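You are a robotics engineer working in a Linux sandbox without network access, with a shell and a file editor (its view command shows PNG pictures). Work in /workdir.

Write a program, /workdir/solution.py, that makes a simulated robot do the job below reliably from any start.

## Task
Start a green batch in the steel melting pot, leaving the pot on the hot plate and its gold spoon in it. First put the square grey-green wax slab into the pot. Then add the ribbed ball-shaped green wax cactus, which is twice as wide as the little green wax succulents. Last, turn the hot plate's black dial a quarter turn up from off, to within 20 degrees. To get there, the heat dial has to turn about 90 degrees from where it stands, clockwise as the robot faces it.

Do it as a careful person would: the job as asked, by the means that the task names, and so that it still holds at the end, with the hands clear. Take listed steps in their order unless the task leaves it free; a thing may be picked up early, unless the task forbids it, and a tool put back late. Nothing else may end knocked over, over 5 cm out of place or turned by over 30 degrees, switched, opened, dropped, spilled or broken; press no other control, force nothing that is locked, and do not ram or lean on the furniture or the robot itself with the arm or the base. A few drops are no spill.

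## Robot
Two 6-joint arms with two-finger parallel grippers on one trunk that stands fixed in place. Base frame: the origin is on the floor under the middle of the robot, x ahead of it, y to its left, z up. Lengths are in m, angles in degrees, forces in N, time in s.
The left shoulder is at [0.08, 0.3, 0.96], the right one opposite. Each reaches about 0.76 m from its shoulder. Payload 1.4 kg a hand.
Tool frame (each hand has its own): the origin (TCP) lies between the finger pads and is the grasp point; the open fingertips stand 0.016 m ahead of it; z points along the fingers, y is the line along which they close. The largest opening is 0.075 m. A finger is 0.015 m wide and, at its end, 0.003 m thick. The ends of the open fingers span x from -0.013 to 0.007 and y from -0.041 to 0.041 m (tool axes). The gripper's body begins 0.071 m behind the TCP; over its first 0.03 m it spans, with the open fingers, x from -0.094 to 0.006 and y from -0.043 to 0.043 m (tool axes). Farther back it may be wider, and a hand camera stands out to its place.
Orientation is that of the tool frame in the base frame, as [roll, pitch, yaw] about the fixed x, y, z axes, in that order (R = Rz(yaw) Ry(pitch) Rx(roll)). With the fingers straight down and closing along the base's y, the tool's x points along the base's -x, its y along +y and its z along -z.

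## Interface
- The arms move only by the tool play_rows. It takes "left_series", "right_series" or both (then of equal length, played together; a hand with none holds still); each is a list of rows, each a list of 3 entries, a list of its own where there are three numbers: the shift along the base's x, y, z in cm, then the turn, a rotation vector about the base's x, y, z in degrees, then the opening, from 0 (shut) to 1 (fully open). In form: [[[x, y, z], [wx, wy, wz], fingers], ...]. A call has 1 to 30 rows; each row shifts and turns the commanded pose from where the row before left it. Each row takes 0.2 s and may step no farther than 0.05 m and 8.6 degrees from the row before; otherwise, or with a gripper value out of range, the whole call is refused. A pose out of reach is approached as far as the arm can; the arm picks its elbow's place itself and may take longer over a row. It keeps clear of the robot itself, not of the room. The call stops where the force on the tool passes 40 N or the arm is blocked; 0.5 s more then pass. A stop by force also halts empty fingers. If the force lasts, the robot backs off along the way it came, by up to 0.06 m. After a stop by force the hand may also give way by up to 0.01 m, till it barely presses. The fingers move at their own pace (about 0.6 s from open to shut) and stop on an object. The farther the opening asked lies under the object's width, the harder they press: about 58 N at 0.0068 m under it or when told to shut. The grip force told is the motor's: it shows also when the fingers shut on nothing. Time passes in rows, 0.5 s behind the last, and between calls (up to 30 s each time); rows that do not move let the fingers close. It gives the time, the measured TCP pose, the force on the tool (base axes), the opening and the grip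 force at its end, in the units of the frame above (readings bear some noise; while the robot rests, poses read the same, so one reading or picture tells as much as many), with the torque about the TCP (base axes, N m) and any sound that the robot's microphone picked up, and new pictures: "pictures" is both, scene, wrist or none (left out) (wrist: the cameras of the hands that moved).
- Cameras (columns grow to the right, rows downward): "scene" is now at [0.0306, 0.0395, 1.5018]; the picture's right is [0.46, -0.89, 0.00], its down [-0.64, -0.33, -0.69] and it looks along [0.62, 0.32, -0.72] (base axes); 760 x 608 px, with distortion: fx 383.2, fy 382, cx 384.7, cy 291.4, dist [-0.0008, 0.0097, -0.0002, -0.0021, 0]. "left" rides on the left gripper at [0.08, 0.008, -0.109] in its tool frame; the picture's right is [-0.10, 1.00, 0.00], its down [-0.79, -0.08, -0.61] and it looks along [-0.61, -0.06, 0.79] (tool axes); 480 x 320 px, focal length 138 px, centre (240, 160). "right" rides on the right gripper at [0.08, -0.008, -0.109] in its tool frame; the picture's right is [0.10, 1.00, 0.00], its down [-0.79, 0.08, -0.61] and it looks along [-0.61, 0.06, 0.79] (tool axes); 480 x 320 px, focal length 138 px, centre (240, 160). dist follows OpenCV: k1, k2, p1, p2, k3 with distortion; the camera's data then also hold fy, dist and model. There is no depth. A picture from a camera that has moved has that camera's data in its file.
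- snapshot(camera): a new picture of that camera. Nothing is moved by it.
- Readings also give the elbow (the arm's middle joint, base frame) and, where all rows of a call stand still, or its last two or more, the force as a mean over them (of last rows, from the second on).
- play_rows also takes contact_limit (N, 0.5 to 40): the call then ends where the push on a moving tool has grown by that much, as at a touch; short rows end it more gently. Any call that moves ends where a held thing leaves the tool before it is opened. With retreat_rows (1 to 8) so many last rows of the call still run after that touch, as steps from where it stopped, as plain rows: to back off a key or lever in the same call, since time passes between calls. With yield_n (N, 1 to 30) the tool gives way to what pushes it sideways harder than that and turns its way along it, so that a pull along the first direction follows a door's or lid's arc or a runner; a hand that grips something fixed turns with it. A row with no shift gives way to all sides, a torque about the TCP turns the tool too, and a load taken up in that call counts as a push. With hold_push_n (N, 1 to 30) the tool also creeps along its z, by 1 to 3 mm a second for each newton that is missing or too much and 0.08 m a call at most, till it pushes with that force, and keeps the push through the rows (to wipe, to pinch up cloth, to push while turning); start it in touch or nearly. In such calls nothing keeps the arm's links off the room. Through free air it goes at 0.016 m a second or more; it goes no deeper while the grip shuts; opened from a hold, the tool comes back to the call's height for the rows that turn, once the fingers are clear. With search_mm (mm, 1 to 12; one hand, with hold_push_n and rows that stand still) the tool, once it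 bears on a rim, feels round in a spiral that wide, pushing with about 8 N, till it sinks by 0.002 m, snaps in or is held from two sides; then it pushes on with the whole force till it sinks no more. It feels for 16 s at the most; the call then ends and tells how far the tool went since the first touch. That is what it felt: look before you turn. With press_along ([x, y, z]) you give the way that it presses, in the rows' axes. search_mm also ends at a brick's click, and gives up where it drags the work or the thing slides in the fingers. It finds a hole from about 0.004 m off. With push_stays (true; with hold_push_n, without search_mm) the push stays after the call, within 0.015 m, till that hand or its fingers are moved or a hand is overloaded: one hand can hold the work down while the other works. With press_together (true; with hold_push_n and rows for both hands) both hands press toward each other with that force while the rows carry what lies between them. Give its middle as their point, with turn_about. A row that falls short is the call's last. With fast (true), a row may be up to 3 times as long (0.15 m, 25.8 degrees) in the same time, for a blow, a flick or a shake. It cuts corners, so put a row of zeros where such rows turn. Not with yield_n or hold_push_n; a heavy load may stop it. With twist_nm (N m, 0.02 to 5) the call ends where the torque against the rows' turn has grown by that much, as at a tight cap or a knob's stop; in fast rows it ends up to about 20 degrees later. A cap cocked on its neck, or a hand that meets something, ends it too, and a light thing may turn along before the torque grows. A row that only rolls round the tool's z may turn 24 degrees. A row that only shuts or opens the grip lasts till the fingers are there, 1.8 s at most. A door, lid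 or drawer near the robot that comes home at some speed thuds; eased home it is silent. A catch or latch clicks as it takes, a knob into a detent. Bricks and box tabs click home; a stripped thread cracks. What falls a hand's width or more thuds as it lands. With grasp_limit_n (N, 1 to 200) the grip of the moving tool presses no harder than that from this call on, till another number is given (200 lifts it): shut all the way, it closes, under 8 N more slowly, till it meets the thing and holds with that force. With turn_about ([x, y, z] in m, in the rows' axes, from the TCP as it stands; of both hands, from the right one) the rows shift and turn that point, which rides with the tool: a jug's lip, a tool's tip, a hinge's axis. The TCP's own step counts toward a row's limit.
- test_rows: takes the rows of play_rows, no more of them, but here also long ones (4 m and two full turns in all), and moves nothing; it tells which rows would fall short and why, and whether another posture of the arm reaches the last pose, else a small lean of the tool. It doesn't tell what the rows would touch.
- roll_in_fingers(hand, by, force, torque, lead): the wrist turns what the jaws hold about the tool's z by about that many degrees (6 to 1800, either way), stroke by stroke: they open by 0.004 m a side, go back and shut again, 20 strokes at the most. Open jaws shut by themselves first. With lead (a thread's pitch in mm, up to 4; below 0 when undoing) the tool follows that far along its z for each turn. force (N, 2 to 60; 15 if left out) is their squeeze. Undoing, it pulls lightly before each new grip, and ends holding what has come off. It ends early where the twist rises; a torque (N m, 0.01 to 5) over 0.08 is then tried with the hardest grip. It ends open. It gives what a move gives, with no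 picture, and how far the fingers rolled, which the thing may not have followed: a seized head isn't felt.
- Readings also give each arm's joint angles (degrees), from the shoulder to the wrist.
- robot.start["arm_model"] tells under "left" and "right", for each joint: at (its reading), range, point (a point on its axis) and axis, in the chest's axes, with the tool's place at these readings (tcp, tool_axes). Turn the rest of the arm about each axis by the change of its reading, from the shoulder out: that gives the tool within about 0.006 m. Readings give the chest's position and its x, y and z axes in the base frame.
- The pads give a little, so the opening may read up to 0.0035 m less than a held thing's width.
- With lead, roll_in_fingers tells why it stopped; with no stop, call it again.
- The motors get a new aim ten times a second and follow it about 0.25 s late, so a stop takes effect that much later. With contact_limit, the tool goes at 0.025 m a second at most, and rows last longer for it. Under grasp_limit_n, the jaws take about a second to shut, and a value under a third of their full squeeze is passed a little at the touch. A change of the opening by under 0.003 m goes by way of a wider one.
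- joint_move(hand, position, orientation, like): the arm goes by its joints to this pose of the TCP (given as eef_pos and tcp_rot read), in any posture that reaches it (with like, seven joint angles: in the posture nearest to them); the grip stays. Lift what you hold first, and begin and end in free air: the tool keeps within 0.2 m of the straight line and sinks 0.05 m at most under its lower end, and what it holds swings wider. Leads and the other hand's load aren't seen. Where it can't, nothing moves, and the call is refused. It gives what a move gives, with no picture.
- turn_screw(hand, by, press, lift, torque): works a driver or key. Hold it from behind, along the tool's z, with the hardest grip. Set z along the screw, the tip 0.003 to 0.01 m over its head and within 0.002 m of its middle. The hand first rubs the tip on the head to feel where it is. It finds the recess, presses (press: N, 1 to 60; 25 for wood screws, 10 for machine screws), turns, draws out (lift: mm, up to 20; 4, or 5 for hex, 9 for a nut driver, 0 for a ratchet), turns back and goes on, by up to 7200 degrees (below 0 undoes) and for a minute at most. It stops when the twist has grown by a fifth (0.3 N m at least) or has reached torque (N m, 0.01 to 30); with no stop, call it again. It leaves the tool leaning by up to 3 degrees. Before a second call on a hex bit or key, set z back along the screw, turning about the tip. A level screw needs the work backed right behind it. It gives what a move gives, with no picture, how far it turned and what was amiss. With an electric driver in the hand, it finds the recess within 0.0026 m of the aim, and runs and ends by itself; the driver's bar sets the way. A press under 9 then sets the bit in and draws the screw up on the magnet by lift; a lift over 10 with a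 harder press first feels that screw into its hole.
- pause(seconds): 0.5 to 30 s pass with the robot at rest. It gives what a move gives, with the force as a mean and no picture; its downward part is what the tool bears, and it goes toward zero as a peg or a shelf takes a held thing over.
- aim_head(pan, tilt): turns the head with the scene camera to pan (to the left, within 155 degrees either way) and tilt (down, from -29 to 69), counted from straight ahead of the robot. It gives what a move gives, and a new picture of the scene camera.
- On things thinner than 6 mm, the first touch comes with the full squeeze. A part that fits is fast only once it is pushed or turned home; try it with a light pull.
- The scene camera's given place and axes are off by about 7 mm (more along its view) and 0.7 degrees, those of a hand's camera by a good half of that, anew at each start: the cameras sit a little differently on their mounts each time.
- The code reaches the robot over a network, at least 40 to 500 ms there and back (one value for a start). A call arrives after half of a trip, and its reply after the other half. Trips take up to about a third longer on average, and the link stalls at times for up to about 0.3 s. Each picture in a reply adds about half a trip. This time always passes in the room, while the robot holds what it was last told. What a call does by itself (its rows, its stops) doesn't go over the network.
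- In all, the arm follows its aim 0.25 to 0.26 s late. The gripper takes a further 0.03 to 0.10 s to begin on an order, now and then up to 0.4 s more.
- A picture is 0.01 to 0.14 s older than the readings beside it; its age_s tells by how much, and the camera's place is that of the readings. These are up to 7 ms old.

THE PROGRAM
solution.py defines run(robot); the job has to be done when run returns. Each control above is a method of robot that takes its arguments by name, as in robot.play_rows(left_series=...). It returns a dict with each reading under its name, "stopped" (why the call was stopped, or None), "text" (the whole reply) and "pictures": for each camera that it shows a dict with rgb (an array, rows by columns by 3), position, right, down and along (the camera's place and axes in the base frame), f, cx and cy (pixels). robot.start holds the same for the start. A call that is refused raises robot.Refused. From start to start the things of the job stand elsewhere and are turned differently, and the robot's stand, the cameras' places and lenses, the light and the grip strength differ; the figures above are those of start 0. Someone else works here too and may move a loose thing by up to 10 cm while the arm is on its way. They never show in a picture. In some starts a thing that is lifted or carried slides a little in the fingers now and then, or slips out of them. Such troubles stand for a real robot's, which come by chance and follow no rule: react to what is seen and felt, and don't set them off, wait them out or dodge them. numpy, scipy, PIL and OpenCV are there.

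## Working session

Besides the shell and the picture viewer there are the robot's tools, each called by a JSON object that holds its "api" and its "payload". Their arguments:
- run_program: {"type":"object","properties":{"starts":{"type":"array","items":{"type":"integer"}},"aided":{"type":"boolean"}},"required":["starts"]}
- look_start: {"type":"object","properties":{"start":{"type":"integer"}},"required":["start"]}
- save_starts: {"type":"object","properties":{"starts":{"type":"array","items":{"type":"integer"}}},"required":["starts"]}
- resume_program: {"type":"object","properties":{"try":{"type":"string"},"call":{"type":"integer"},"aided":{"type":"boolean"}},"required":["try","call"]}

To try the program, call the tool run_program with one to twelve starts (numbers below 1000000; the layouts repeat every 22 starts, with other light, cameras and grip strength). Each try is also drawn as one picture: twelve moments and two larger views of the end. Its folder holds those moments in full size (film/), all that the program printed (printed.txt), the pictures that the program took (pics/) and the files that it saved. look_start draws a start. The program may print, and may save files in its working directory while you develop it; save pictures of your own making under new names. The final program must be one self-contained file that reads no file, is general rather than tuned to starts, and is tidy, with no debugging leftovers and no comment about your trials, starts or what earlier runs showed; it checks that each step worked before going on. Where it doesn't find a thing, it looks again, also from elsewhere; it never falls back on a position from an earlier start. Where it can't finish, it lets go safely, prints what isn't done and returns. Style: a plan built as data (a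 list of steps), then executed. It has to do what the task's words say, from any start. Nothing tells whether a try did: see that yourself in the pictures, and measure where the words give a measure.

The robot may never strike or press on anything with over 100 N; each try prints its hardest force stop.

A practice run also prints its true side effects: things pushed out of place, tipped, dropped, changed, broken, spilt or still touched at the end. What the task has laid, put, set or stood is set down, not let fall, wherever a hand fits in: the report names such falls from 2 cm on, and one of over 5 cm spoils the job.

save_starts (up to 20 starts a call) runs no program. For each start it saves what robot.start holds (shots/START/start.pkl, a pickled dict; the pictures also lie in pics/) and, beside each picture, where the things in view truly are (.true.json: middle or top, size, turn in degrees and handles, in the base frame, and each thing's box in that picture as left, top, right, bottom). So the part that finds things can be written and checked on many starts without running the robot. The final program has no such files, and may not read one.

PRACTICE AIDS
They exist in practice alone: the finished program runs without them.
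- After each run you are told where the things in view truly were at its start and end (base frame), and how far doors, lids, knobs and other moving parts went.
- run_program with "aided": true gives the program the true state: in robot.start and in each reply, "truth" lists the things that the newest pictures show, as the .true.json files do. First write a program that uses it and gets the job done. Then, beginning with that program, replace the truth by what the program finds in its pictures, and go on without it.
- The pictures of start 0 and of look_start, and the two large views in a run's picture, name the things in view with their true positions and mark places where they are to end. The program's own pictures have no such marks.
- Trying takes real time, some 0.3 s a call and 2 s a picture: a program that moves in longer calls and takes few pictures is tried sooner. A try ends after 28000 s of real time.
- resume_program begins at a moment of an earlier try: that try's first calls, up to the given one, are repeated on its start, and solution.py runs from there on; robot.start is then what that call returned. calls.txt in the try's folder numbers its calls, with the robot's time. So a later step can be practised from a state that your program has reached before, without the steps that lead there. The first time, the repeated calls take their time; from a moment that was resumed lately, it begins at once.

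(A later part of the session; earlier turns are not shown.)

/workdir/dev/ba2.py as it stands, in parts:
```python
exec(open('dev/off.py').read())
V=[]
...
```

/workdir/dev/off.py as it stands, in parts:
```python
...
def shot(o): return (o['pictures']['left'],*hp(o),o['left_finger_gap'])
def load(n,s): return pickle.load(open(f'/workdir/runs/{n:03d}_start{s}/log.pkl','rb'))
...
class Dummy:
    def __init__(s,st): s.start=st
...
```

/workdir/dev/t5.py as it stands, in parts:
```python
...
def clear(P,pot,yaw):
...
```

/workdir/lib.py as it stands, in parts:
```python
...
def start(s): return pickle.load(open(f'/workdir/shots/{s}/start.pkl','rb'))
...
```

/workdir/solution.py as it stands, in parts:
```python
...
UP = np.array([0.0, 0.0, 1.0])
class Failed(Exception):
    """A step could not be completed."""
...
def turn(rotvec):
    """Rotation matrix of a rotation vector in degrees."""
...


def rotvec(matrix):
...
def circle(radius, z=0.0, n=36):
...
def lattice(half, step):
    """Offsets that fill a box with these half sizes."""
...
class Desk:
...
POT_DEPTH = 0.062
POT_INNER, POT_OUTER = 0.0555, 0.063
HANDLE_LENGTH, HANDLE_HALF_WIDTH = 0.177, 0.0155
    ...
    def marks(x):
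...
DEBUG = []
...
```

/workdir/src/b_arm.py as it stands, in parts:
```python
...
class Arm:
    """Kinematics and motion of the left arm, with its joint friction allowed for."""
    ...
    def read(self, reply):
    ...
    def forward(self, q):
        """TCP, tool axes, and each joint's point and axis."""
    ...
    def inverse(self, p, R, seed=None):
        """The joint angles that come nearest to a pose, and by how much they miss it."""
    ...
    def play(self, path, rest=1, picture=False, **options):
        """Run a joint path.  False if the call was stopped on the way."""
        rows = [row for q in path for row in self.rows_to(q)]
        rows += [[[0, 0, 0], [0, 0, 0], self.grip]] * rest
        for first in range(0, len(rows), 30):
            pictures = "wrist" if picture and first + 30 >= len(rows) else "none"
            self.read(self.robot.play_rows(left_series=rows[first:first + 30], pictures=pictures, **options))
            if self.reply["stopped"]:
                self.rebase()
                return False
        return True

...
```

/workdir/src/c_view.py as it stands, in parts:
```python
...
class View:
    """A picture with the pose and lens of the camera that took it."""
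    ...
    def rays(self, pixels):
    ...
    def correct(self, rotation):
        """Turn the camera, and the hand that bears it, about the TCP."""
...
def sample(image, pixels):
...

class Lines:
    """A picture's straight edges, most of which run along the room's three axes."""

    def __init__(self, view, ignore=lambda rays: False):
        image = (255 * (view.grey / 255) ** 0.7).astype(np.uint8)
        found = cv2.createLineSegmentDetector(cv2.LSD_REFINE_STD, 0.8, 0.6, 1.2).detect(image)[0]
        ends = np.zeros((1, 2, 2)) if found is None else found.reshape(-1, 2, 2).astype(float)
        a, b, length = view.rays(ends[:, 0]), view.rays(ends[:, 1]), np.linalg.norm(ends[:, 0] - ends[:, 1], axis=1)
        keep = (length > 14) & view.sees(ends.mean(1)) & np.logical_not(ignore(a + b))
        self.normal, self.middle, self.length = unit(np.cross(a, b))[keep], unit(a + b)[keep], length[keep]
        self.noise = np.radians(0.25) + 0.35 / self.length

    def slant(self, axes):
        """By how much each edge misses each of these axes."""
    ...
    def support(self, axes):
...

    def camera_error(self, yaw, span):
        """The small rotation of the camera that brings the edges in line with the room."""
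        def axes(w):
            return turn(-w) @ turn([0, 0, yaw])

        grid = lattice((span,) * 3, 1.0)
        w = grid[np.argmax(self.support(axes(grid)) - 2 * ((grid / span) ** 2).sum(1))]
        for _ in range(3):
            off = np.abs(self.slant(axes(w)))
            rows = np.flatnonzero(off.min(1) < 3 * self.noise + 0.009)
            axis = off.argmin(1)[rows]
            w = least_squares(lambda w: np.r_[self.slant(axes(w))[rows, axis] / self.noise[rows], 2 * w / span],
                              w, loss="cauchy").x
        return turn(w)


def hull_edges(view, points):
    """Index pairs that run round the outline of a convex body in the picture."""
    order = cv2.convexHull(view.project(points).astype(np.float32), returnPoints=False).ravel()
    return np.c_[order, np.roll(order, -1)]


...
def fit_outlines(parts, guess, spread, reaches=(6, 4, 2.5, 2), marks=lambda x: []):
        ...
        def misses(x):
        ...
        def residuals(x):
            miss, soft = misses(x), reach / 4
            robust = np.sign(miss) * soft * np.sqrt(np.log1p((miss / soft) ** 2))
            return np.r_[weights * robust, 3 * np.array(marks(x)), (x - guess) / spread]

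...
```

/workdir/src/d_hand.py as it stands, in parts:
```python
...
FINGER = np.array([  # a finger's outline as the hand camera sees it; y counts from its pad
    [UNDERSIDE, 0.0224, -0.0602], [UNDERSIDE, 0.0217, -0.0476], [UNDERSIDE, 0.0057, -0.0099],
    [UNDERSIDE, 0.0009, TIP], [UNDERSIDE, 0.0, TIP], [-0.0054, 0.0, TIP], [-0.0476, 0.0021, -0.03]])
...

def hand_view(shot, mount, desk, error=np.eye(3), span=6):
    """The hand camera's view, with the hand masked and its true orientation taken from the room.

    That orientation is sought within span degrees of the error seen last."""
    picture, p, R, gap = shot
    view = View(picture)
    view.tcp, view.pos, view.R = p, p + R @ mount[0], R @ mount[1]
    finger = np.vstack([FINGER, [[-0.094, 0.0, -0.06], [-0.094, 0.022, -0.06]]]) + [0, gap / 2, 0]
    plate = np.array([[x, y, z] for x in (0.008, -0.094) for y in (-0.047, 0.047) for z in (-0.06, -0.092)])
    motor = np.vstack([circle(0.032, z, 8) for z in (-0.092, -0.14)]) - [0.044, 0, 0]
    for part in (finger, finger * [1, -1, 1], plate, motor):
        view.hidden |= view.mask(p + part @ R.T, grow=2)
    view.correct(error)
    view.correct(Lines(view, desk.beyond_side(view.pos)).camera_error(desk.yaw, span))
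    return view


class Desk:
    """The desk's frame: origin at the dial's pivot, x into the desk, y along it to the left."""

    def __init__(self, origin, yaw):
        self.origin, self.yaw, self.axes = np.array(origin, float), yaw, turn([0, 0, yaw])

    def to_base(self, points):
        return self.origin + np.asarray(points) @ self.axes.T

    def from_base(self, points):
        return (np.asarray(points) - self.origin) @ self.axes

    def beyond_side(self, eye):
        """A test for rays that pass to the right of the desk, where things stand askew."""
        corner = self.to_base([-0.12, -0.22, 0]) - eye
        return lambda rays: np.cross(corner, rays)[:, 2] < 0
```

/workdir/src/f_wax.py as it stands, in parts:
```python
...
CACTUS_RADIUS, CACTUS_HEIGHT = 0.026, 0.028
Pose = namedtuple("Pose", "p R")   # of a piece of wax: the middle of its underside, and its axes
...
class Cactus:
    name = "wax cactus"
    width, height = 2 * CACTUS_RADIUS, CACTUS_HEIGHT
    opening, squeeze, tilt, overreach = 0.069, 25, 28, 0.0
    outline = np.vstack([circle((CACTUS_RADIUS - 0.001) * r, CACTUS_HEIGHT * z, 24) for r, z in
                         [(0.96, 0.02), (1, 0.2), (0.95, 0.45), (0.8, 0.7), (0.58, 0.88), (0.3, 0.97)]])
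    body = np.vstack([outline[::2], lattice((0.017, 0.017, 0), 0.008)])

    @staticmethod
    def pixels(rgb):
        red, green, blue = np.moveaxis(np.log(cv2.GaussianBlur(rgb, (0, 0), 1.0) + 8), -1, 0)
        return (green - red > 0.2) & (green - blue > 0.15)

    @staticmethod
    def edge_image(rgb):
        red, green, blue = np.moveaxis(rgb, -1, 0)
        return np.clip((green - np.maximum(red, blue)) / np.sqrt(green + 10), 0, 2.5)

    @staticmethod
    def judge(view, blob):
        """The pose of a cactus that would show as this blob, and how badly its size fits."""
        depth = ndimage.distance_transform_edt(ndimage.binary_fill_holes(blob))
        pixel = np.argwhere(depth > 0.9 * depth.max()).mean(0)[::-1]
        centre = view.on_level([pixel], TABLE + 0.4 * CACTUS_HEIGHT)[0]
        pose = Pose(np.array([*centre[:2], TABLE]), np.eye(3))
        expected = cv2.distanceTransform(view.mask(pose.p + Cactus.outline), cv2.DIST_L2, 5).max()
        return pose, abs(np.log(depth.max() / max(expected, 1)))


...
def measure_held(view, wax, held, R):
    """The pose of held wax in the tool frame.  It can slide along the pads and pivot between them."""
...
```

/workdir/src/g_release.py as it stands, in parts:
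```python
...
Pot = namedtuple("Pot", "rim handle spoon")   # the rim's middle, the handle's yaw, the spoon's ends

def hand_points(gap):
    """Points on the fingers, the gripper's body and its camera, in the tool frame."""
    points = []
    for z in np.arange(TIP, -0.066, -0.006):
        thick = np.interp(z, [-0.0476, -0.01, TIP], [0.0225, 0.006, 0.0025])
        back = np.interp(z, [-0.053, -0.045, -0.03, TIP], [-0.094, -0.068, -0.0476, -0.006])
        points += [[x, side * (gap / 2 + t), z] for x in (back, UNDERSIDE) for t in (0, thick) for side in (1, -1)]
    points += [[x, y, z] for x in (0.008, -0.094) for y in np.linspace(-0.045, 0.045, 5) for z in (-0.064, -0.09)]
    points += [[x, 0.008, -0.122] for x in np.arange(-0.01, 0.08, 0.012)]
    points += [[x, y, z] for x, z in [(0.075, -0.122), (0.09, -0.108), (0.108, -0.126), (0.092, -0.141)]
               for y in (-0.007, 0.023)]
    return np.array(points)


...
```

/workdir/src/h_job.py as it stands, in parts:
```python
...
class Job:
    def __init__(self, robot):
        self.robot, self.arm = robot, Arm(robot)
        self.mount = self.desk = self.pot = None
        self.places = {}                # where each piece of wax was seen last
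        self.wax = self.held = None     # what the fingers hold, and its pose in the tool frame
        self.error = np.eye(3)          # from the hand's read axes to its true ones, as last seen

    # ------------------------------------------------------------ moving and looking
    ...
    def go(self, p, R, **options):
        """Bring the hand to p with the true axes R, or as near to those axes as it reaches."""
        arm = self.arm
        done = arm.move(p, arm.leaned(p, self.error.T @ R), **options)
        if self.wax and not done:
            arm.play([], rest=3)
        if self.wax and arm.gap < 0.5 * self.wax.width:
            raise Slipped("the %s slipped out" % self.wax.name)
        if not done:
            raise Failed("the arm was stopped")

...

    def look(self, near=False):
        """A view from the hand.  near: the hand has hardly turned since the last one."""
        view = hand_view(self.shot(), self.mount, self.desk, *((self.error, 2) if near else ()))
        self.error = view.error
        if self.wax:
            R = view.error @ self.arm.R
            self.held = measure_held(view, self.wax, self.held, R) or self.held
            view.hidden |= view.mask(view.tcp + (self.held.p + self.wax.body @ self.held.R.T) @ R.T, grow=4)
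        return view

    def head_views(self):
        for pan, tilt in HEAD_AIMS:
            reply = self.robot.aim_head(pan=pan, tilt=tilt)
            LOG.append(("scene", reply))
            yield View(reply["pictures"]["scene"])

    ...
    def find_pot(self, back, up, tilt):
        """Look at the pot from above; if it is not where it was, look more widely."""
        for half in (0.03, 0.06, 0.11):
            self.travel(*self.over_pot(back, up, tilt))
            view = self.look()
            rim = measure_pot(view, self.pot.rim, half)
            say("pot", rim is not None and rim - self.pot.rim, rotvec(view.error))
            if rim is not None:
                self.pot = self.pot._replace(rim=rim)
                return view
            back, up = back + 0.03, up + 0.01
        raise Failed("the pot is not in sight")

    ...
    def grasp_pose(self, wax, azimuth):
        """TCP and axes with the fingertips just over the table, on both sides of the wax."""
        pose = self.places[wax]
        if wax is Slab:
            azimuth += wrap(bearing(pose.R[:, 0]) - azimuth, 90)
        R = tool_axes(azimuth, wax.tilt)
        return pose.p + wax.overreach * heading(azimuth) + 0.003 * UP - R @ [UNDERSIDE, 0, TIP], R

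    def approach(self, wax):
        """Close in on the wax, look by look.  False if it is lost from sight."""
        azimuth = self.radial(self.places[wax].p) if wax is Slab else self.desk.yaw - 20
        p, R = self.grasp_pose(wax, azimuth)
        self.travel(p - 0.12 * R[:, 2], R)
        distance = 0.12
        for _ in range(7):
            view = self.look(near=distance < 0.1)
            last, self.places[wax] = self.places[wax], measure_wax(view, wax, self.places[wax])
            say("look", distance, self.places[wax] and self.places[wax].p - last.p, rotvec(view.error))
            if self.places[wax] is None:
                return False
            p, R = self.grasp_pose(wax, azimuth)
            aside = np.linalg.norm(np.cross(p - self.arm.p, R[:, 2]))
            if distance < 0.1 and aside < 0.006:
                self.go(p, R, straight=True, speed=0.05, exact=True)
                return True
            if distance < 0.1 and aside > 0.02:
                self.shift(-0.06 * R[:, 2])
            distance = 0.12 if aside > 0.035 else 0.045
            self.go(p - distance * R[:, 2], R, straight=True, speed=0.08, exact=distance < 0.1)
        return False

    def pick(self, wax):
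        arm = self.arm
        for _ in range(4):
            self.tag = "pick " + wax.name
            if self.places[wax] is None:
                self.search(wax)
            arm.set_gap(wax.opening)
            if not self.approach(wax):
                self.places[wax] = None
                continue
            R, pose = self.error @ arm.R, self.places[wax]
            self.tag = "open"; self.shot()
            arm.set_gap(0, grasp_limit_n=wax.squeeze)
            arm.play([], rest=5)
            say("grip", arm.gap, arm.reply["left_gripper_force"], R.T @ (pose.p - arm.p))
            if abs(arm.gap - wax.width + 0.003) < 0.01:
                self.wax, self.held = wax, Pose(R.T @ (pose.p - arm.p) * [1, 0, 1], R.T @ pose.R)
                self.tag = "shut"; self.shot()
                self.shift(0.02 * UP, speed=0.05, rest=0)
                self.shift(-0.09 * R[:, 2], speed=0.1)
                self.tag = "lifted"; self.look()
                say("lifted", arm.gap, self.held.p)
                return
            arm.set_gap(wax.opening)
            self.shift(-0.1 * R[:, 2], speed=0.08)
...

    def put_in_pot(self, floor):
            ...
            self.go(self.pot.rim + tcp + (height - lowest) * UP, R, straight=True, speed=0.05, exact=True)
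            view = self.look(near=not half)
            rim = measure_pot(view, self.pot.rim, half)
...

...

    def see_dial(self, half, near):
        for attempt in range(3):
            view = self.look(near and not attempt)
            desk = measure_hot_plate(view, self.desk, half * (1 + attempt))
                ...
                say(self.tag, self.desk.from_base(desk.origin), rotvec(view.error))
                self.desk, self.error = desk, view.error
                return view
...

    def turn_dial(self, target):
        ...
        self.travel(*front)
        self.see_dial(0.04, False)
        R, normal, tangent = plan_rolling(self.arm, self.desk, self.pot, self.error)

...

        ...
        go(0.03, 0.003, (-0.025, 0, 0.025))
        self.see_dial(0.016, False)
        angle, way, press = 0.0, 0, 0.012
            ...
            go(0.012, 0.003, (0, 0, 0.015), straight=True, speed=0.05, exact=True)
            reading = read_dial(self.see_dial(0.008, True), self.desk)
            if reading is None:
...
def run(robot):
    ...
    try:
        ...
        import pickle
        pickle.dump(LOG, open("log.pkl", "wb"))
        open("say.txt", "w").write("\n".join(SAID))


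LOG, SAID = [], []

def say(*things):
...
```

View /tmp/a.png

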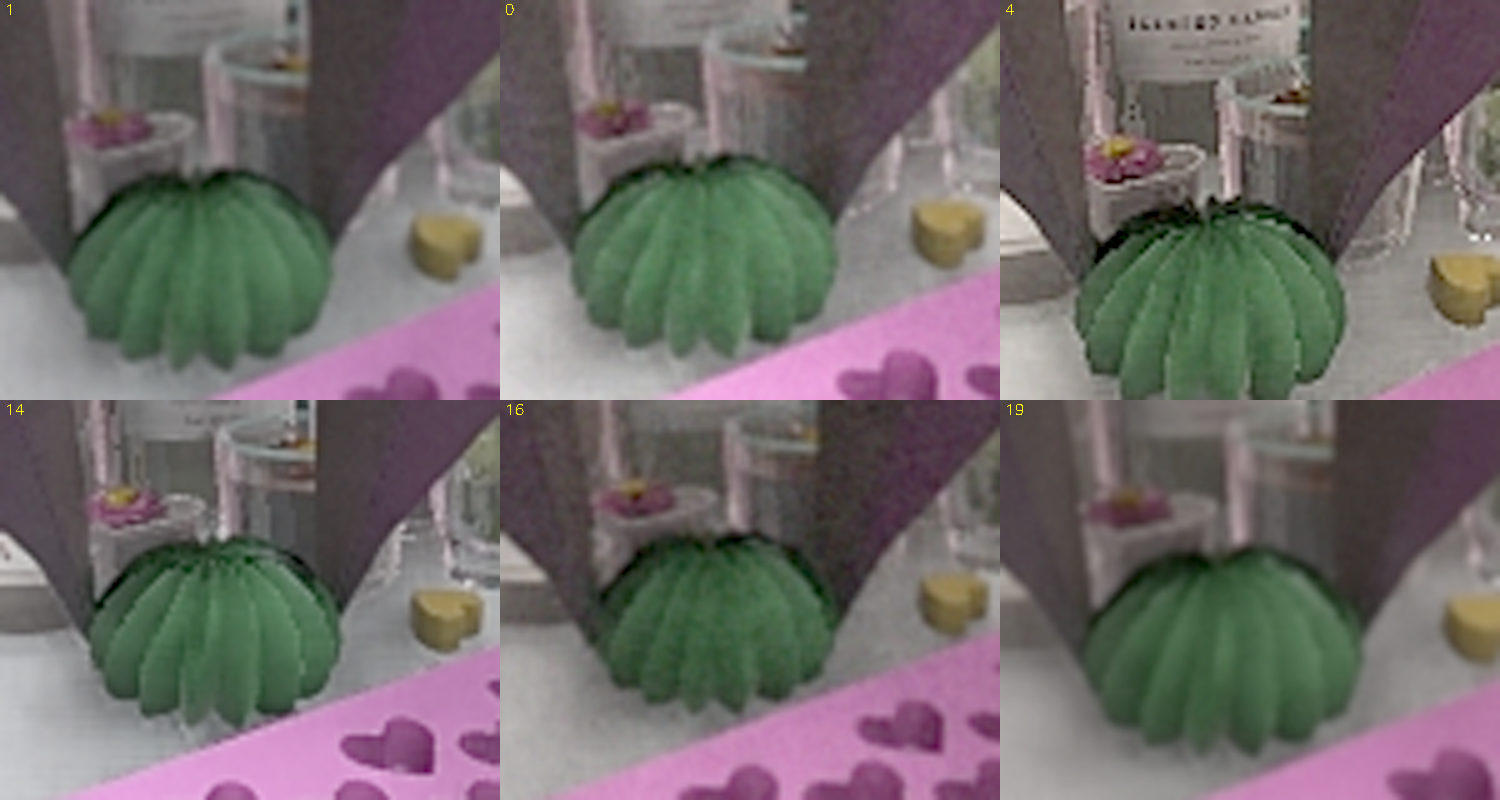

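```bash
cd /workdir; python3 - <<'E'
s=open('src/c_view.py').read()
a=s.index('    def camera_error');b=s.index('def hull_edges')
s=s[:a]+'''    def camera_error(self, yaw, spread):
        """The small rotation of the camera, of about this spread, that lines the edges up with the room."""
        def axes(w):
            return turn(-w) @ turn([0, 0, yaw])

        def residuals(w):
            miss = self.slant(axes(w))[rows, axis] / self.noise[rows]
            return np.r_[softened(miss, 1), 1.5 * w / spread]

        grid = spread * lattice((6, 6, 6), 1) / 2.5
        w = grid[np.argmax(self.support(axes(grid)) - 0.5 * ((grid / spread) ** 2).sum(1))]
        for _ in range(3):
            off = np.abs(self.slant(axes(w)))
            rows = np.flatnonzero(off.min(1) < 3 * self.noise + 0.009)
            axis = off.argmin(1)[rows]
            w = least_squares(residuals, w).x
        return turn(w)


'''+s[b:]
s=s.replace('''    def __init__(self, view, ignore=lambda rays: False):''','''    def __init__(self, view, ignore=lambda pixels: False):''')
s=s.replace("np.logical_not(ignore(a + b))","np.logical_not(ignore(ends.mean(1)))")
s=s.replace('''            miss, soft = misses(x), reach / 4
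            robust = np.sign(miss) * soft * np.sqrt(np.log1p((miss / soft) ** 2))
            return np.r_[weights * robust, 3 * np.array(marks(x)), (x - guess) / spread]''','''            return np.r_[weights * softened(misses(x), reach / 4), 3 * np.array(marks(x)), (x - guess) / spread]''')
s=s.replace('''class Lines:''','''def softened(misses, scale):
    """Residuals in which misses beyond the scale count for little."""
    return np.sign(misses) * scale * np.sqrt(np.log1p((misses / scale) ** 2))


class Lines:''')
open('src/c_view.py','w').write(s)

s=open('src/d_hand.py').read()
a=s.index('def hand_view');b=s.index('class Desk')
s=s[:a]+'''def hand_view(shot, mount):
    """The hand camera's view, with the hand itself masked."""
    picture, p, R, gap = shot
    view = View(picture)
    view.tcp, view.pos, view.R = p, p + R @ mount[0], R @ mount[1]
    finger = np.vstack([FINGER, [[-0.094, 0.0, -0.06], [-0.094, 0.022, -0.06]]]) + [0, gap / 2, 0]
    plate = np.array([[x, y, z] for x in (0.008, -0.094) for y in (-0.047, 0.047) for z in (-0.06, -0.092)])
    motor = np.vstack([circle(0.032, z, 8) for z in (-0.092, -0.14)]) - [0.044, 0, 0]
    for part in (finger, finger * [1, -1, 1], plate, motor):
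        view.hidden |= view.mask(p + part @ R.T, grow=2)
    return view


def level(view, desk, askew, spread):
    """Take the view's true orientation from the room's edges.

    Left out are the bodies in askew and all that stands to the right of the desk."""
    mask = sum(view.mask(body, grow=6) for body in askew)
    corner = desk.to_base([-0.12, -0.22, 0]) - view.pos

    def ignore(pixels):
        return (sample(mask, pixels) > 0) | (np.cross(corner, view.rays(pixels))[:, 2] < 0)

    view.correct(Lines(view, ignore).camera_error(desk.yaw, spread))


'''+s[b:s.index('\n    def beyond_side')]+'\n\n'
open('src/d_hand.py','w').write(s)

s=open('src/g_release.py').read()
s=s.replace('''def hand_points(gap):''','''def pot_bodies(pot):
    """Convex bodies that enclose the pot with its spoon, and its handle."""
    bodies = [pot.rim + np.vstack([circle(POT_OUTER + 0.01, z, 12) for z in (0.025, -POT_DEPTH)])]
    if pot.handle is not None:
        box = lattice((1, 1, 1), 1) * [0.06, 0.026, 0.012] + [HANDLE_LENGTH - 0.05, 0, -0.004]
        bodies.append(pot.rim + box @ turn(pot.handle * UP).T)
    return bodies


def hand_points(gap):''')
open('src/g_release.py','w').write(s)

s=open('src/h_job.py').read()
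a=s.index('    def look(self');b=s.index('    def head_views')
s=s[:a]+'''    def look(self):
        """A levelled view from the hand, with held wax measured and masked.

        The hand's error changes slowly with its joints, so the most similar earlier view is the guess."""
        arm = self.arm
        view = hand_view(self.shot(), self.mount)
        spreads = [min(0.4 + 0.02 * age + 0.045 * np.linalg.norm(arm.q - q), 2.5)
                   for age, (q, _) in enumerate(reversed(self.errors))]
        view.correct(self.errors[-1 - np.argmin(spreads)][1])
        askew = pot_bodies(self.pot) + [pose.p + wax.body @ pose.R.T for wax, pose in self.places.items() if pose]
        if self.wax:
            R = view.error @ arm.R
            self.held = measure_held(view, self.wax, self.held, R) or self.held
            view.hidden |= view.mask(view.tcp + (self.held.p + self.wax.body @ self.held.R.T) @ R.T, grow=4)
        level(view, self.desk, askew, min(spreads))
        self.errors.append((arm.q, view.error))
        return view

'''+s[b:]
s=s.replace('''        self.error = np.eye(3)          # from the hand's read axes to its true ones, as last seen
''','''        self.errors = [(np.full(6, np.inf), np.eye(3))]   # joint angles and the hand's error, view by view

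    @property
    def error(self):
        """The turn from the hand's read axes to its true ones, as last seen."""
        return self.errors[-1][1]
''')
s=s.replace("self.look(near=distance < 0.1)","self.look()").replace("self.look(near=not half)","self.look()").replace("self.look(near and not attempt)","self.look()")
s=s.replace("def see_dial(self, half, near)","def see_dial(self, half)").replace("(0.04, False)","(0.04)").replace("(0.016, False)","(0.016)").replace("(0.008, True)","(0.008)")
s=s.replace("self.desk, self.error = desk, view.error","self.desk, self.errors[-1] = desk, (self.arm.q, view.error)")
s=s.replace('raise Failed("the arm was stopped")','raise Failed("the arm was stopped (%s)" % stopped)').replace("        if self.wax and not done:","        stopped = arm.reply[\"stopped\"]\n        if not done:\n            say(arm.reply[\"text\"][:600])\n        if self.wax and not done:")
s=s.replace("self.wax, self.held = wax, Pose(R.T @ (pose.p - arm.p) * [1, 0, 1], R.T @ pose.R)","self.wax, self.held = wax, Pose(R.T @ (pose.p - arm.p) * [1, 0, 1], R.T @ pose.R)\n                self.places[wax] = None")
s=s.replace("+ 0.003 * UP - R @","+ 0.002 * UP - R @")
s=s.replace('pickle.dump(LOG, open("log.pkl", "wb"))','pickle.dump(LOG, open("log.pkl", "wb"))\n        pickle.dump(PLAYS, open("plays.pkl", "wb"))').replace("LOG, SAID = [], []","LOG, SAID, PLAYS = [], [], []")
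open('src/h_job.py','w').write(s)

s=open('src/b_arm.py').read()
s=s.replace('''            if self.reply["stopped"]:
''','''            if first + 30 >= len(rows) or self.reply["stopped"]:
                PLAYS.append(dict(n=len(path), rest=rest, goal=self.goal, lead=self.lead, trim=self.trim, q=self.q, p=self.p, R=self.R, cmd=self.command, log=len(LOG), t=self.reply["time_s"], f=self.reply["left_ft_force"], stopped=self.reply["stopped"]))
            if self.reply["stopped"]:
''')
open('src/b_arm.py','w').write(s)

s=open('src/f_wax.py').read()
s=s.replace("circle((CACTUS_RADIUS - 0.001) * r, CACTUS_HEIGHT * z, 24)","circle(CACTUS_RADIUS * r, CACTUS_HEIGHT * z, 24)").replace("(0.3, 0.97)]])","(0.3, 1)]])").replace("(0.8, 0.7), (0.58, 0.88)","(0.8, 0.72), (0.58, 0.91)")
s=s.replace("0.069, 25, 28, 0.0\n","0.069, 25, 28, -0.003\n")
open('src/f_wax.py','w').write(s)
s=open('dev/off.py').read()
s+='''
def replay(L):
    """Yield (index, tag, reply, job, view) with the job's state as logged, using the present look()."""
    J=Job(Dummy(start(0)))
    for i,(t,o) in enumerate(L):
        if 'state' not in o or t=='cal': continue
        s=o['state'];J.mount=s['mount'];J.desk=Desk(*s['desk']);J.pot=Pot(*s['pot']);W={w.name:w for w in (Slab,Cactus)}
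        J.places={W[k]:v and Pose(*v) for k,v in s['places'].items()};J.wax=W.get(s['wax']);J.held=s['held'] and Pose(*s['held'])
        J.arm.read(o);J.shot=lambda:shot(o)
        if t in('open','shut','bottom','released'): continue
        DEBUG.clear();v=J.look();yield i,t,o,J,v
'''
open('dev/off.py','w').write(s)
E
cat > /tmp/a.py <<'E'
exec(open('/workdir/dev/off.py').read())
for s in (0,4,16,17,19):
    print(s,' '.join(t[:2]+str(rotvec(v.error).round(0).astype(int).tolist()).replace(' ','') for i,t,o,J,v in replay(load(13,s)) if t!='dial2'))
E
python3 /tmp/a.py; cat src/[a-y]_*.py > solution.py
```

```text
0 ha[-1,1,-1] pi[-1,2,0] pi[-2,2,0] li[-2,2,0] ov[0,2,0] do[-1,2,0] do[-1,1,0] do[-1,1,-1] ch[-1,2,0] pi[-3,1,-1] pi[-2,1,-1] li[-3,0,-1] ov[0,2,0] do[0,1,0] do[0,1,-1] do[-1,2,-1] ch[0,2,0] di[0,3,-1] di[-1,1,-1]
4 ha[-1,3,2] pi[1,1,4] pi[2,1,4] pi[2,1,4] li[2,1,5] ov[-2,4,2] do[-2,5,2] do[-2,5,2] do[-2,5,2] ch[-3,4,2] pi[-3,2,4] pi[-3,2,4] pi[-3,2,4] pi[-3,2,4] li[-3,2,4] ov[-3,4,2] do[-2,4,2] do[-2,5,3] do[-2,5,3] ch[-2,5,3] di[-1,2,4] di[-1,3,4]
16 ha[0,4,2] pi[2,3,2] pi[3,1,1] pi[4,1,1] li[2,2,1] ov[0,4,2] do[1,6,4] do[0,5,4] do[0,5,4] ch[0,4,2] pi[-3,4,3] pi[-3,3,2] pi[-3,4,3] pi[-3,4,2] pi[-3,4,3] pi[-3,3,2] pi[-3,3,3] pi[-3,4,3] pi[-3,3,3]
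17 ha[2,-5,-1] pi[1,-4,-1] pi[0,-4,-2] li[1,-4,-1] ov[2,-4,-1] do[2,-3,-2] do[2,-3,-2] do[2,-4,-3] ch[3,-6,-1]
19 ha[2,3,-3] pi[1,3,-3] pi[2,2,-3] li[1,3,-3] ov[2,3,-3] do[2,2,-2] do[2,2,-2] do[2,2,-2] ch[2,3,-2] pi[-1,2,-4] pi[-1,2,-4] li[-1,2,-4] ov[2,3,-2] do[2,3,-3] do[2,2,-2] do[2,2,-2] ch[2,3,-3] di[3,3,-3] di[3,3,-4]
```

{"api": "run_program", "payload": {"starts": [4,17], "aided": true}}

```text
start 4: the program ran to its end; ended at 279 s after 173 calls; force stops 0; side effects: none; picture: runs/014_start4/film.png
truly, at the start (base frame, m): grey-green wax slab middle [0.384, 0.009, 0.759], turned -136.0 degrees; steel melting pot middle [0.684, 0.187, 0.849], turned -36.0 degrees; green wax cactus middle [0.44, 0.448, 0.764], turned -37.0 degrees; heat dial middle [0.645, 0.103, 0.778], turned to 0.0 degrees (shut 0.0, open 252.0); pink heart mould middle [0.371, 0.384, 0.756], turned -42.0 degrees; rose-shaped wax succulent middle [0.508, 0.342, 0.759], turned -45.0 degrees; sage wax heart middle [0.546, 0.359, 0.803], turned 144.0 degrees; ochre wax heart middle [0.472, 0.399, 0.754], turned 155.0 degrees; tulip glass of lime hearts middle [0.513, 0.387, 0.777], turned 6.0 degrees; pointed wax succulent middle [0.531, 0.321, 0.758], turned -45.0 degrees; sage wax heart middle [0.557, 0.352, 0.801], turned -144.0 degrees; flat daisy mould middle [0.519, 0.221, 0.755], turned -32.0 degrees; tulip glass of sage hearts middle [0.556, 0.362, 0.777], turned -11.0 degrees; orange daisy glass candle middle [0.499, 0.436, 0.771], turned -45.0 degrees; plump-leaved wax succulent middle [0.562, 0.31, 0.757], turned -45.0 degrees; bead-leaved wax succulent middle [0.586, 0.294, 0.757], turned -45.0 degrees
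truly, at the end (base frame, m): steel melting pot middle [0.683, 0.187, 0.849], turned -36.0 degrees; green wax cactus middle [0.712, 0.163, 0.853], turned -74.0 degrees; heat dial middle [0.645, 0.103, 0.778], turned to 89.4 degrees (shut 0.0, open 252.0); white tissue middle [0.586, -0.203, 0.794], its own corners [[0.549, -0.227, 0.772], [0.582, -0.244, 0.779], [0.629, -0.181, 0.784], [0.599, -0.171, 0.763]], 47% lying open; gloves box middle [0.555, -0.457, 0.752], turned -34.0 degrees; steel weighing dish middle [0.407, 0.704, 1.01], turned -45.0 degrees; seven-cup succulent mould middle [0.229, 0.494, 0.836], turned -35.0 degrees; power strip middle [0.654, -0.266, 0.767], turned -62.0 degrees; cotton wicks box middle [0.649, -0.274, 0.737], turned -37.0 degrees; dye chips box middle [0.596, -0.495, 0.791], turned -56.0 degrees; blue silicone tub middle [0.306, 0.582, 0.838], turned -45.0 degrees; hot plate plug middle [0.675, -0.241, 0.794], turned -62.0 degrees; tool case lid middle [0.282, 0.529, 0.815], turned to -0.0 degrees (shut 0.0, open 100.0); scrap of wrapping film middle [0.652, -0.186, 0.763], turned -38.0 degrees; red power switch middle [0.709, -0.237, 0.785], turned to 11.0 degrees (shut -11.0, open 11.0); white tool case middle [0.281, 0.529, 0.778], turned -45.0 degrees
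truly, parts that move: heat dial turns from 0 (shut) to 252 (open) degrees: 0 at the start, 0 to 89.4 on the way, 89.4 at the end; tool case lid turns from 0 (shut) to 100 (open) degrees: -0 at the start, -0 to -0 on the way, -0 at the end; red power switch turns from -11 (shut) to 11 (open) degrees: 11 at the start, 11 to 11 on the way, 11 at the end
Done.

start 17: the program ran to its end; ended at 201 s after 161 calls; force stops 0; side effects: grey-green wax slab was let fall 3 cm into its place; picture: runs/014_start17/film.png
truly, at the start (base frame, m): grey-green wax slab middle [0.381, 0.185, 0.759], turned 169.0 degrees; steel melting pot middle [0.667, 0.345, 0.849], turned -1.0 degrees; green wax cactus middle [0.44, 0.589, 0.764], turned -37.0 degrees; heat dial middle [0.645, 0.244, 0.778], turned to 0.0 degrees (shut 0.0, open 252.0); flat daisy mould middle [0.519, 0.362, 0.755], turned -32.0 degrees; small flower mould middle [0.543, 0.284, 0.756], turned -20.0 degrees; gloves box middle [0.555, -0.316, 0.752], turned -34.0 degrees; dye chips box middle [0.596, -0.353, 0.791], turned -56.0 degrees; cactus mould middle [0.584, 0.247, 0.769], turned -45.0 degrees; pointed wax succulent middle [0.531, 0.462, 0.758], turned -45.0 degrees; rose-shaped wax succulent middle [0.508, 0.484, 0.759], turned -45.0 degrees; lime wax heart middle [0.501, 0.526, 0.81], turned -156.0 degrees; plump-leaved wax succulent middle [0.562, 0.452, 0.757], turned -45.0 degrees; sage wax heart middle [0.546, 0.501, 0.803], turned 144.0 degrees; lime wax heart middle [0.514, 0.521, 0.803], turned 122.0 degrees; sage wax heart middle [0.557, 0.494, 0.801], turned -144.0 degrees
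truly, at the end (base frame, m): grey-green wax slab middle [0.703, 0.344, 0.829], turned -157.0 degrees; steel melting pot middle [0.668, 0.344, 0.849], turned 2.0 degrees; green wax cactus middle [0.692, 0.346, 0.853], turned -36.0 degrees; heat dial middle [0.645, 0.244, 0.778], turned to 87.0 degrees (shut 0.0, open 252.0); gloves box middle [0.555, -0.316, 0.752], turned -34.0 degrees; dye chips box middle [0.596, -0.353, 0.791], turned -56.0 degrees; white tissue middle [0.586, -0.061, 0.794], its own corners [[0.549, -0.086, 0.772], [0.582, -0.103, 0.779], [0.629, -0.04, 0.784], [0.599, -0.03, 0.763]], 47% lying open; power strip middle [0.654, -0.124, 0.767], turned -62.0 degrees; seven-cup succulent mould middle [0.229, 0.635, 0.836], turned -35.0 degrees; cotton wicks box middle [0.649, -0.133, 0.737], turned -37.0 degrees; hot plate plug middle [0.675, -0.099, 0.794], turned -62.0 degrees; tool case lid middle [0.282, 0.67, 0.815], turned to -0.0 degrees (shut 0.0, open 100.0); red pen cap middle [0.536, -0.272, 0.538], turned 120.0 degrees; scrap of wrapping film middle [0.652, -0.044, 0.763], turned -38.0 degrees; blue silicone tub middle [0.306, 0.723, 0.838], turned -45.0 degrees; red power switch middle [0.709, -0.095, 0.785], turned to 11.0 degrees (shut -11.0, open 11.0)
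truly, parts that move: heat dial turns from 0 (shut) to 252 (open) degrees: 0 at the start, 0 to 87 on the way, 87 at the end; tool case lid turns from 0 (shut) to 100 (open) degrees: -0 at the start, -0 to -0 on the way, -0 at the end; red power switch turns from -11 (shut) to 11 (open) degrees: 11 at the start, 11 to 11 on the way, 11 at the end
Done.
```

```bash
cd /workdir; cp -r src keep/src_014; cat > /tmp/a.py <<'E'
exec(open('/workdir/dev/off.py').read())
np.set_printoptions(precision=2,floatmode='fixed',sign=' ')
s=4
P=pickle.load(open(f'runs/014_start{s}/plays.pkl','rb'));L=load(14,s);arm=Arm(Dummy(start(s)))
prev=None
for k,p in enumerate(P[:62]):
    cmd=p['goal']+p['lead']+p['trim'];qm=arm.inverse(p['p'],p['R'],p['goal'])[0]
    if prev is not None and k>10:
        f=lambda a:' '.join('%5.2f'%x for x in a)
        print('%-6s n%2d'%(L[min(p['log'],len(L)-1)][0][:6],p['n']),'dq',' '.join('%5.1f'%x for x in (qm-prev)[:5]),'| cmd-q',f((cmd-qm)[:5]),'| trim',f(p['trim'][1:4]),'| err',((p['p']-arm.forward(p['goal'])[0])*1e3).round().astype(int),'el %d'%p['q'][2])
    prev=qm
E
python3 /tmp/a.py
```

```text
pick w n 1 dq   0.1   0.1  -0.8   0.7   0.0 | cmd-q  0.07 -0.11  0.49 -0.61 -0.09 | trim -0.43 -0.32  0.17 | err [ 1 -2  6] el 59
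pick w n 1 dq   0.0   0.3   0.9  -0.9  -0.1 | cmd-q  0.02  0.20  0.63 -0.40 -0.00 | trim -0.19  0.22 -0.31 | err [ 0 -1  0] el 60
open   n 5 dq  -0.8   4.2   2.6  -6.6  -1.8 | cmd-q -0.17  0.62  0.48 -0.25 -0.20 | trim -0.19  0.22 -0.31 | err [ 1  0  1] el 63
shut   n 0 dq   0.0  -0.0   0.0  -0.1  -0.3 | cmd-q -0.17  0.64  0.45 -0.17  0.11 | trim -0.19  0.22 -0.31 | err [ 0 -1  1] el 62
shut   n 0 dq   0.0   0.0   0.0   0.0   0.0 | cmd-q -0.17  0.64  0.45 -0.17  0.11 | trim -0.19  0.22 -0.31 | err [ 0 -1  1] el 62
lifted n 3 dq  -0.2  -1.4  -1.7   2.8  -0.1 | cmd-q -0.05 -1.12  0.13  0.32 -0.18 | trim -0.19  0.22 -0.31 | err [ 3 -1 -1] el 61
lifted n 5 dq  -0.1  -4.0 -12.4  16.7   0.0 | cmd-q -0.14 -0.92 -0.78  0.35 -0.27 | trim -0.19  0.22 -0.31 | err [ 0  1 -3] el 49
over w n 4 dq  -0.1  -6.5  -6.7   6.8   0.2 | cmd-q -0.11 -0.84 -0.07  0.23  0.11 | trim -0.19  0.22 -0.31 | err [ 2  0  1] el 42
over w n12 dq -32.5   3.2  -3.6 -47.0  -4.0 | cmd-q  0.02  0.73 -1.35  0.38 -0.32 | trim -0.19  0.22 -0.31 | err [ 1  3 -1] el 38
down 0 n 5 dq   1.0   5.5   0.0  -6.9   5.3 | cmd-q  0.20  0.54 -0.34 -0.44  0.26 | trim -0.19  0.22 -0.31 | err [ 1  1  2] el 38
down 0 n 1 dq  -0.0   0.2  -0.4   0.2  -0.1 | cmd-q  0.28  0.47 -0.01 -0.33  0.11 | trim -0.10  0.18 -0.17 | err [ 1  1  2] el 38
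down 0 n 1 dq   0.2   0.3   0.2   0.2   0.1 | cmd-q  0.19  0.18  0.33 -0.56  0.01 | trim -0.12  0.39 -0.19 | err [ 0  0 -3] el 38
down 0 n 1 dq  -0.0  -0.2   0.4  -0.2  -0.0 | cmd-q  0.11 -0.08  0.17 -0.70 -0.13 | trim -0.31  0.48 -0.34 | err [-1  0 -3] el 38
down 0 n 1 dq  -0.0   0.1  -0.5  -0.1  -0.0 | cmd-q  0.06 -0.34  0.24 -0.68 -0.22 | trim -0.36  0.31 -0.36 | err [ 1  0 -1] el 38
down 0 n 3 dq   0.3   2.2  -0.1   1.0   0.6 | cmd-q  0.33  1.08 -1.71  0.56  0.24 | trim -0.36  0.31 -0.36 | err [-2  2  0] el 38
down 0 n 1 dq   0.2   1.1  -1.9   0.6  -0.0 | cmd-q  0.24  0.61 -0.84  0.39  0.30 | trim  0.22 -0.76  0.05 | err [ 1 -1  1] el 35
down - n 4 dq  -0.2   3.6  -0.7  -0.4  -0.5 | cmd-q  0.03  0.97 -0.94  0.19 -0.08 | trim  0.22 -0.76  0.05 | err [ 1  0  4] el 35
down - n 1 dq   0.1   0.7   0.2  -0.0   0.3 | cmd-q  0.07  0.38 -0.63  0.46  0.27 | trim  0.32 -0.54  0.15 | err [ 0 -1 -5] el 35
down - n 1 dq   0.1  -0.1   0.6   0.3   0.4 | cmd-q -0.05 -0.48 -1.05  0.45  0.03 | trim -0.06 -0.47  0.27 | err [-2  0 -9] el 36
down - n 1 dq  -0.2  -1.1  -2.1   0.9  -0.4 | cmd-q -0.01 -0.23  0.33 -0.65 -0.09 | trim -0.39 -0.81  0.18 | err [  2   0  16] el 33
down - n 1 dq   0.2   1.1   3.0  -1.6   0.2 | cmd-q -0.10 -0.34 -0.51 -0.30 -0.07 | trim  0.02  0.34 -0.53 | err [ -3  -1 -14] el 37
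bottom n 4 dq  -0.2   0.7   3.7  -4.8  -0.3 | cmd-q -0.08 -0.39  0.37 -0.39 -0.50 | trim  0.02  0.34 -0.53 | err [ -1   0 -14] el 40
releas n 0 dq  -0.1  -0.1   0.3  -0.7  -0.2 | cmd-q -0.03 -0.32  0.10  0.30 -0.32 | trim  0.02  0.34 -0.53 | err [  0   0 -13] el 41
releas n 0 dq  -0.0   0.0  -0.1   0.1  -0.0 | cmd-q -0.03 -0.36  0.21  0.23 -0.32 | trim  0.02  0.34 -0.53 | err [  0   0 -13] el 41
check  n 6 dq   0.1  -3.0  -7.3   7.3   0.1 | cmd-q -0.10 -1.16  0.07  0.09  0.24 | trim  0.02  0.34 -0.53 | err [ 1 -1 -4] el 33
check  n 4 dq   0.0  -5.2  -6.5  13.7   0.1 | cmd-q -0.03  0.58 -2.61  1.51 -0.17 | trim  0.02  0.34 -0.53 | err [ 0 -1  0] el 27
pick w n 0 dq  -0.0  -0.4  -2.6   1.2  -0.0 | cmd-q -0.00  1.01 -0.01  0.29 -0.15 | trim  0.02  0.34 -0.53 | err [  0   0  20] el 24
pick w n23 dq -31.2 -56.8  90.5 -12.4   2.2 | cmd-q -0.19  0.02 -0.02 -0.59  0.30 | trim  0.02  0.34 -0.53 | err [-3 -2 -1] el 115
pick w n 4 dq   0.2   6.6  12.1 -18.8   0.1 | cmd-q -0.35  0.41 -0.19  0.48  0.16 | trim  0.02  0.34 -0.53 | err [-1 -2 -5] el 127
pick w n 4 dq  -2.0  13.3  -2.4  -9.2  -0.8 | cmd-q -0.30  0.12 -0.43  0.27 -0.32 | trim  0.02  0.34 -0.53 | err [ 2 -1 -3] el 124
pick w n 1 dq  -0.3  -0.1  -0.3   1.6  -0.1 | cmd-q -0.21 -0.64 -0.33  0.15 -0.22 | trim -0.33  0.15  0.26 | err [-2 -1 -3] el 124
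pick w n 1 dq   0.1  -0.5  -0.2  -0.3   0.1 | cmd-q -0.24 -0.78 -0.15 -0.31 -0.19 | trim -0.62  0.16 -0.05 | err [ 1  0  2] el 124
open   n 5 dq  -1.1   9.2  -2.8  -6.7  -0.8 | cmd-q -0.15  0.66 -0.18 -0.95 -0.39 | trim -0.62  0.16 -0.05 | err [ 1  1  4] el 121
open   n 1 dq   0.0   0.6   0.0  -1.2  -0.0 | cmd-q -0.04  0.52  0.08 -0.13 -0.48 | trim -0.14  0.27 -0.45 | err [ 3  2  2] el 121
open   n 1 dq   0.1   0.2   0.2   0.6  -0.3 | cmd-q -0.07  0.39  0.14  0.37 -0.30 | trim -0.10  0.38  0.01 | err [ 0 -1 -1] el 121
shut   n 0 dq  -0.2   0.0   0.0   0.3  -0.2 | cmd-q  0.09  0.35  0.12  0.03 -0.08 | trim -0.10  0.38  0.01 | err [-2 -1 -2] el 121
shut   n 0 dq  -0.0   0.0  -0.0   0.0  -0.0 | cmd-q  0.10  0.34  0.13  0.02 -0.07 | trim -0.10  0.38  0.01 | err [-2 -1 -2] el 121
lifted n 2 dq   0.0  -3.0  -0.6   4.4  -0.0 | cmd-q -0.14 -0.98 -0.51  0.20 -0.42 | trim -0.10  0.38  0.01 | err [-4 -2 -4] el 121
lifted n 5 dq   0.5 -18.2   3.7  15.3   0.3 | cmd-q  0.14 -1.20  0.43  0.49  0.17 | trim -0.10  0.38  0.01 | err [-3 -2 -5] el 125
over w n 4 dq  -0.1  -6.5 -12.4  19.3   0.0 | cmd-q  0.27 -0.51 -1.08  0.61  0.19 | trim -0.10  0.38  0.01 | err [-3 -1 -4] el 112
over w n19 dq  33.9  49.6 -70.7  -5.4  -1.3 | cmd-q  0.07  1.17 -2.40  0.97 -0.54 | trim -0.10  0.38  0.01 | err [-2 -1 -5] el 41
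down 0 n 6 dq   0.1  11.0 -12.7   6.7   1.1 | cmd-q  0.17  0.30 -0.43  0.31  0.24 | trim -0.10  0.38  0.01 | err [-1  0 -5] el 29
down 0 n 1 dq  -0.0   0.2  -2.4   1.6   0.0 | cmd-q  0.13 -0.29  1.74 -1.37  0.22 | trim -0.24  0.17 -0.01 | err [-1  0  5] el 26
down 0 n 1 dq  -0.0   0.9   3.1  -1.5  -0.0 | cmd-q  0.15 -1.94  1.08 -1.67  0.22 | trim -0.55  1.62 -1.18 | err [ -3   1 -23] el 29
down 0 n 1 dq   0.0  -2.4  -0.2  -1.5  -0.0 | cmd-q  0.18 -1.04 -0.45 -0.25  0.27 | trim -1.49  0.89 -1.29 | err [ 2 -1 10] el 29
down 0 n 1 dq  -0.1  -0.2   1.0   0.3  -0.0 | cmd-q  0.28  0.94 -2.03  1.06  0.34 | trim -0.75  0.30 -0.33 | err [ 0  1  4] el 30
down 0 n 3 dq  -0.2   1.7   4.7  -5.5  -0.2 | cmd-q -0.06 -2.20  1.98 -1.73 -0.49 | trim -0.75  0.30 -0.33 | err [-1  1 -7] el 35
down 0 n 1 dq   0.1  -1.3   1.9  -1.2  -0.1 | cmd-q -0.08 -1.87  0.90 -1.24 -0.42 | trim -1.52  1.13 -1.08 | err [-1 -1 -2] el 37
down 0 n 1 dq  -0.1  -0.1  -0.8  -0.3  -0.1 | cmd-q -0.06 -1.32  0.42 -0.62 -0.29 | trim -1.35  0.61 -0.96 | err [ 2  0  6] el 36
down 0 n 1 dq   0.1   0.1   0.3   0.4   0.1 | cmd-q -0.02 -0.80  0.17 -0.17 -0.21 | trim -1.08  0.64 -0.62 | err [ 0  0  1] el 36
down - n 3 dq  -0.3   2.7  -1.8   1.8  -0.5 | cmd-q -0.07  0.79 -1.22  0.33 -0.20 | trim -1.08  0.64 -0.62 | err [-1  0  6] el 35
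```

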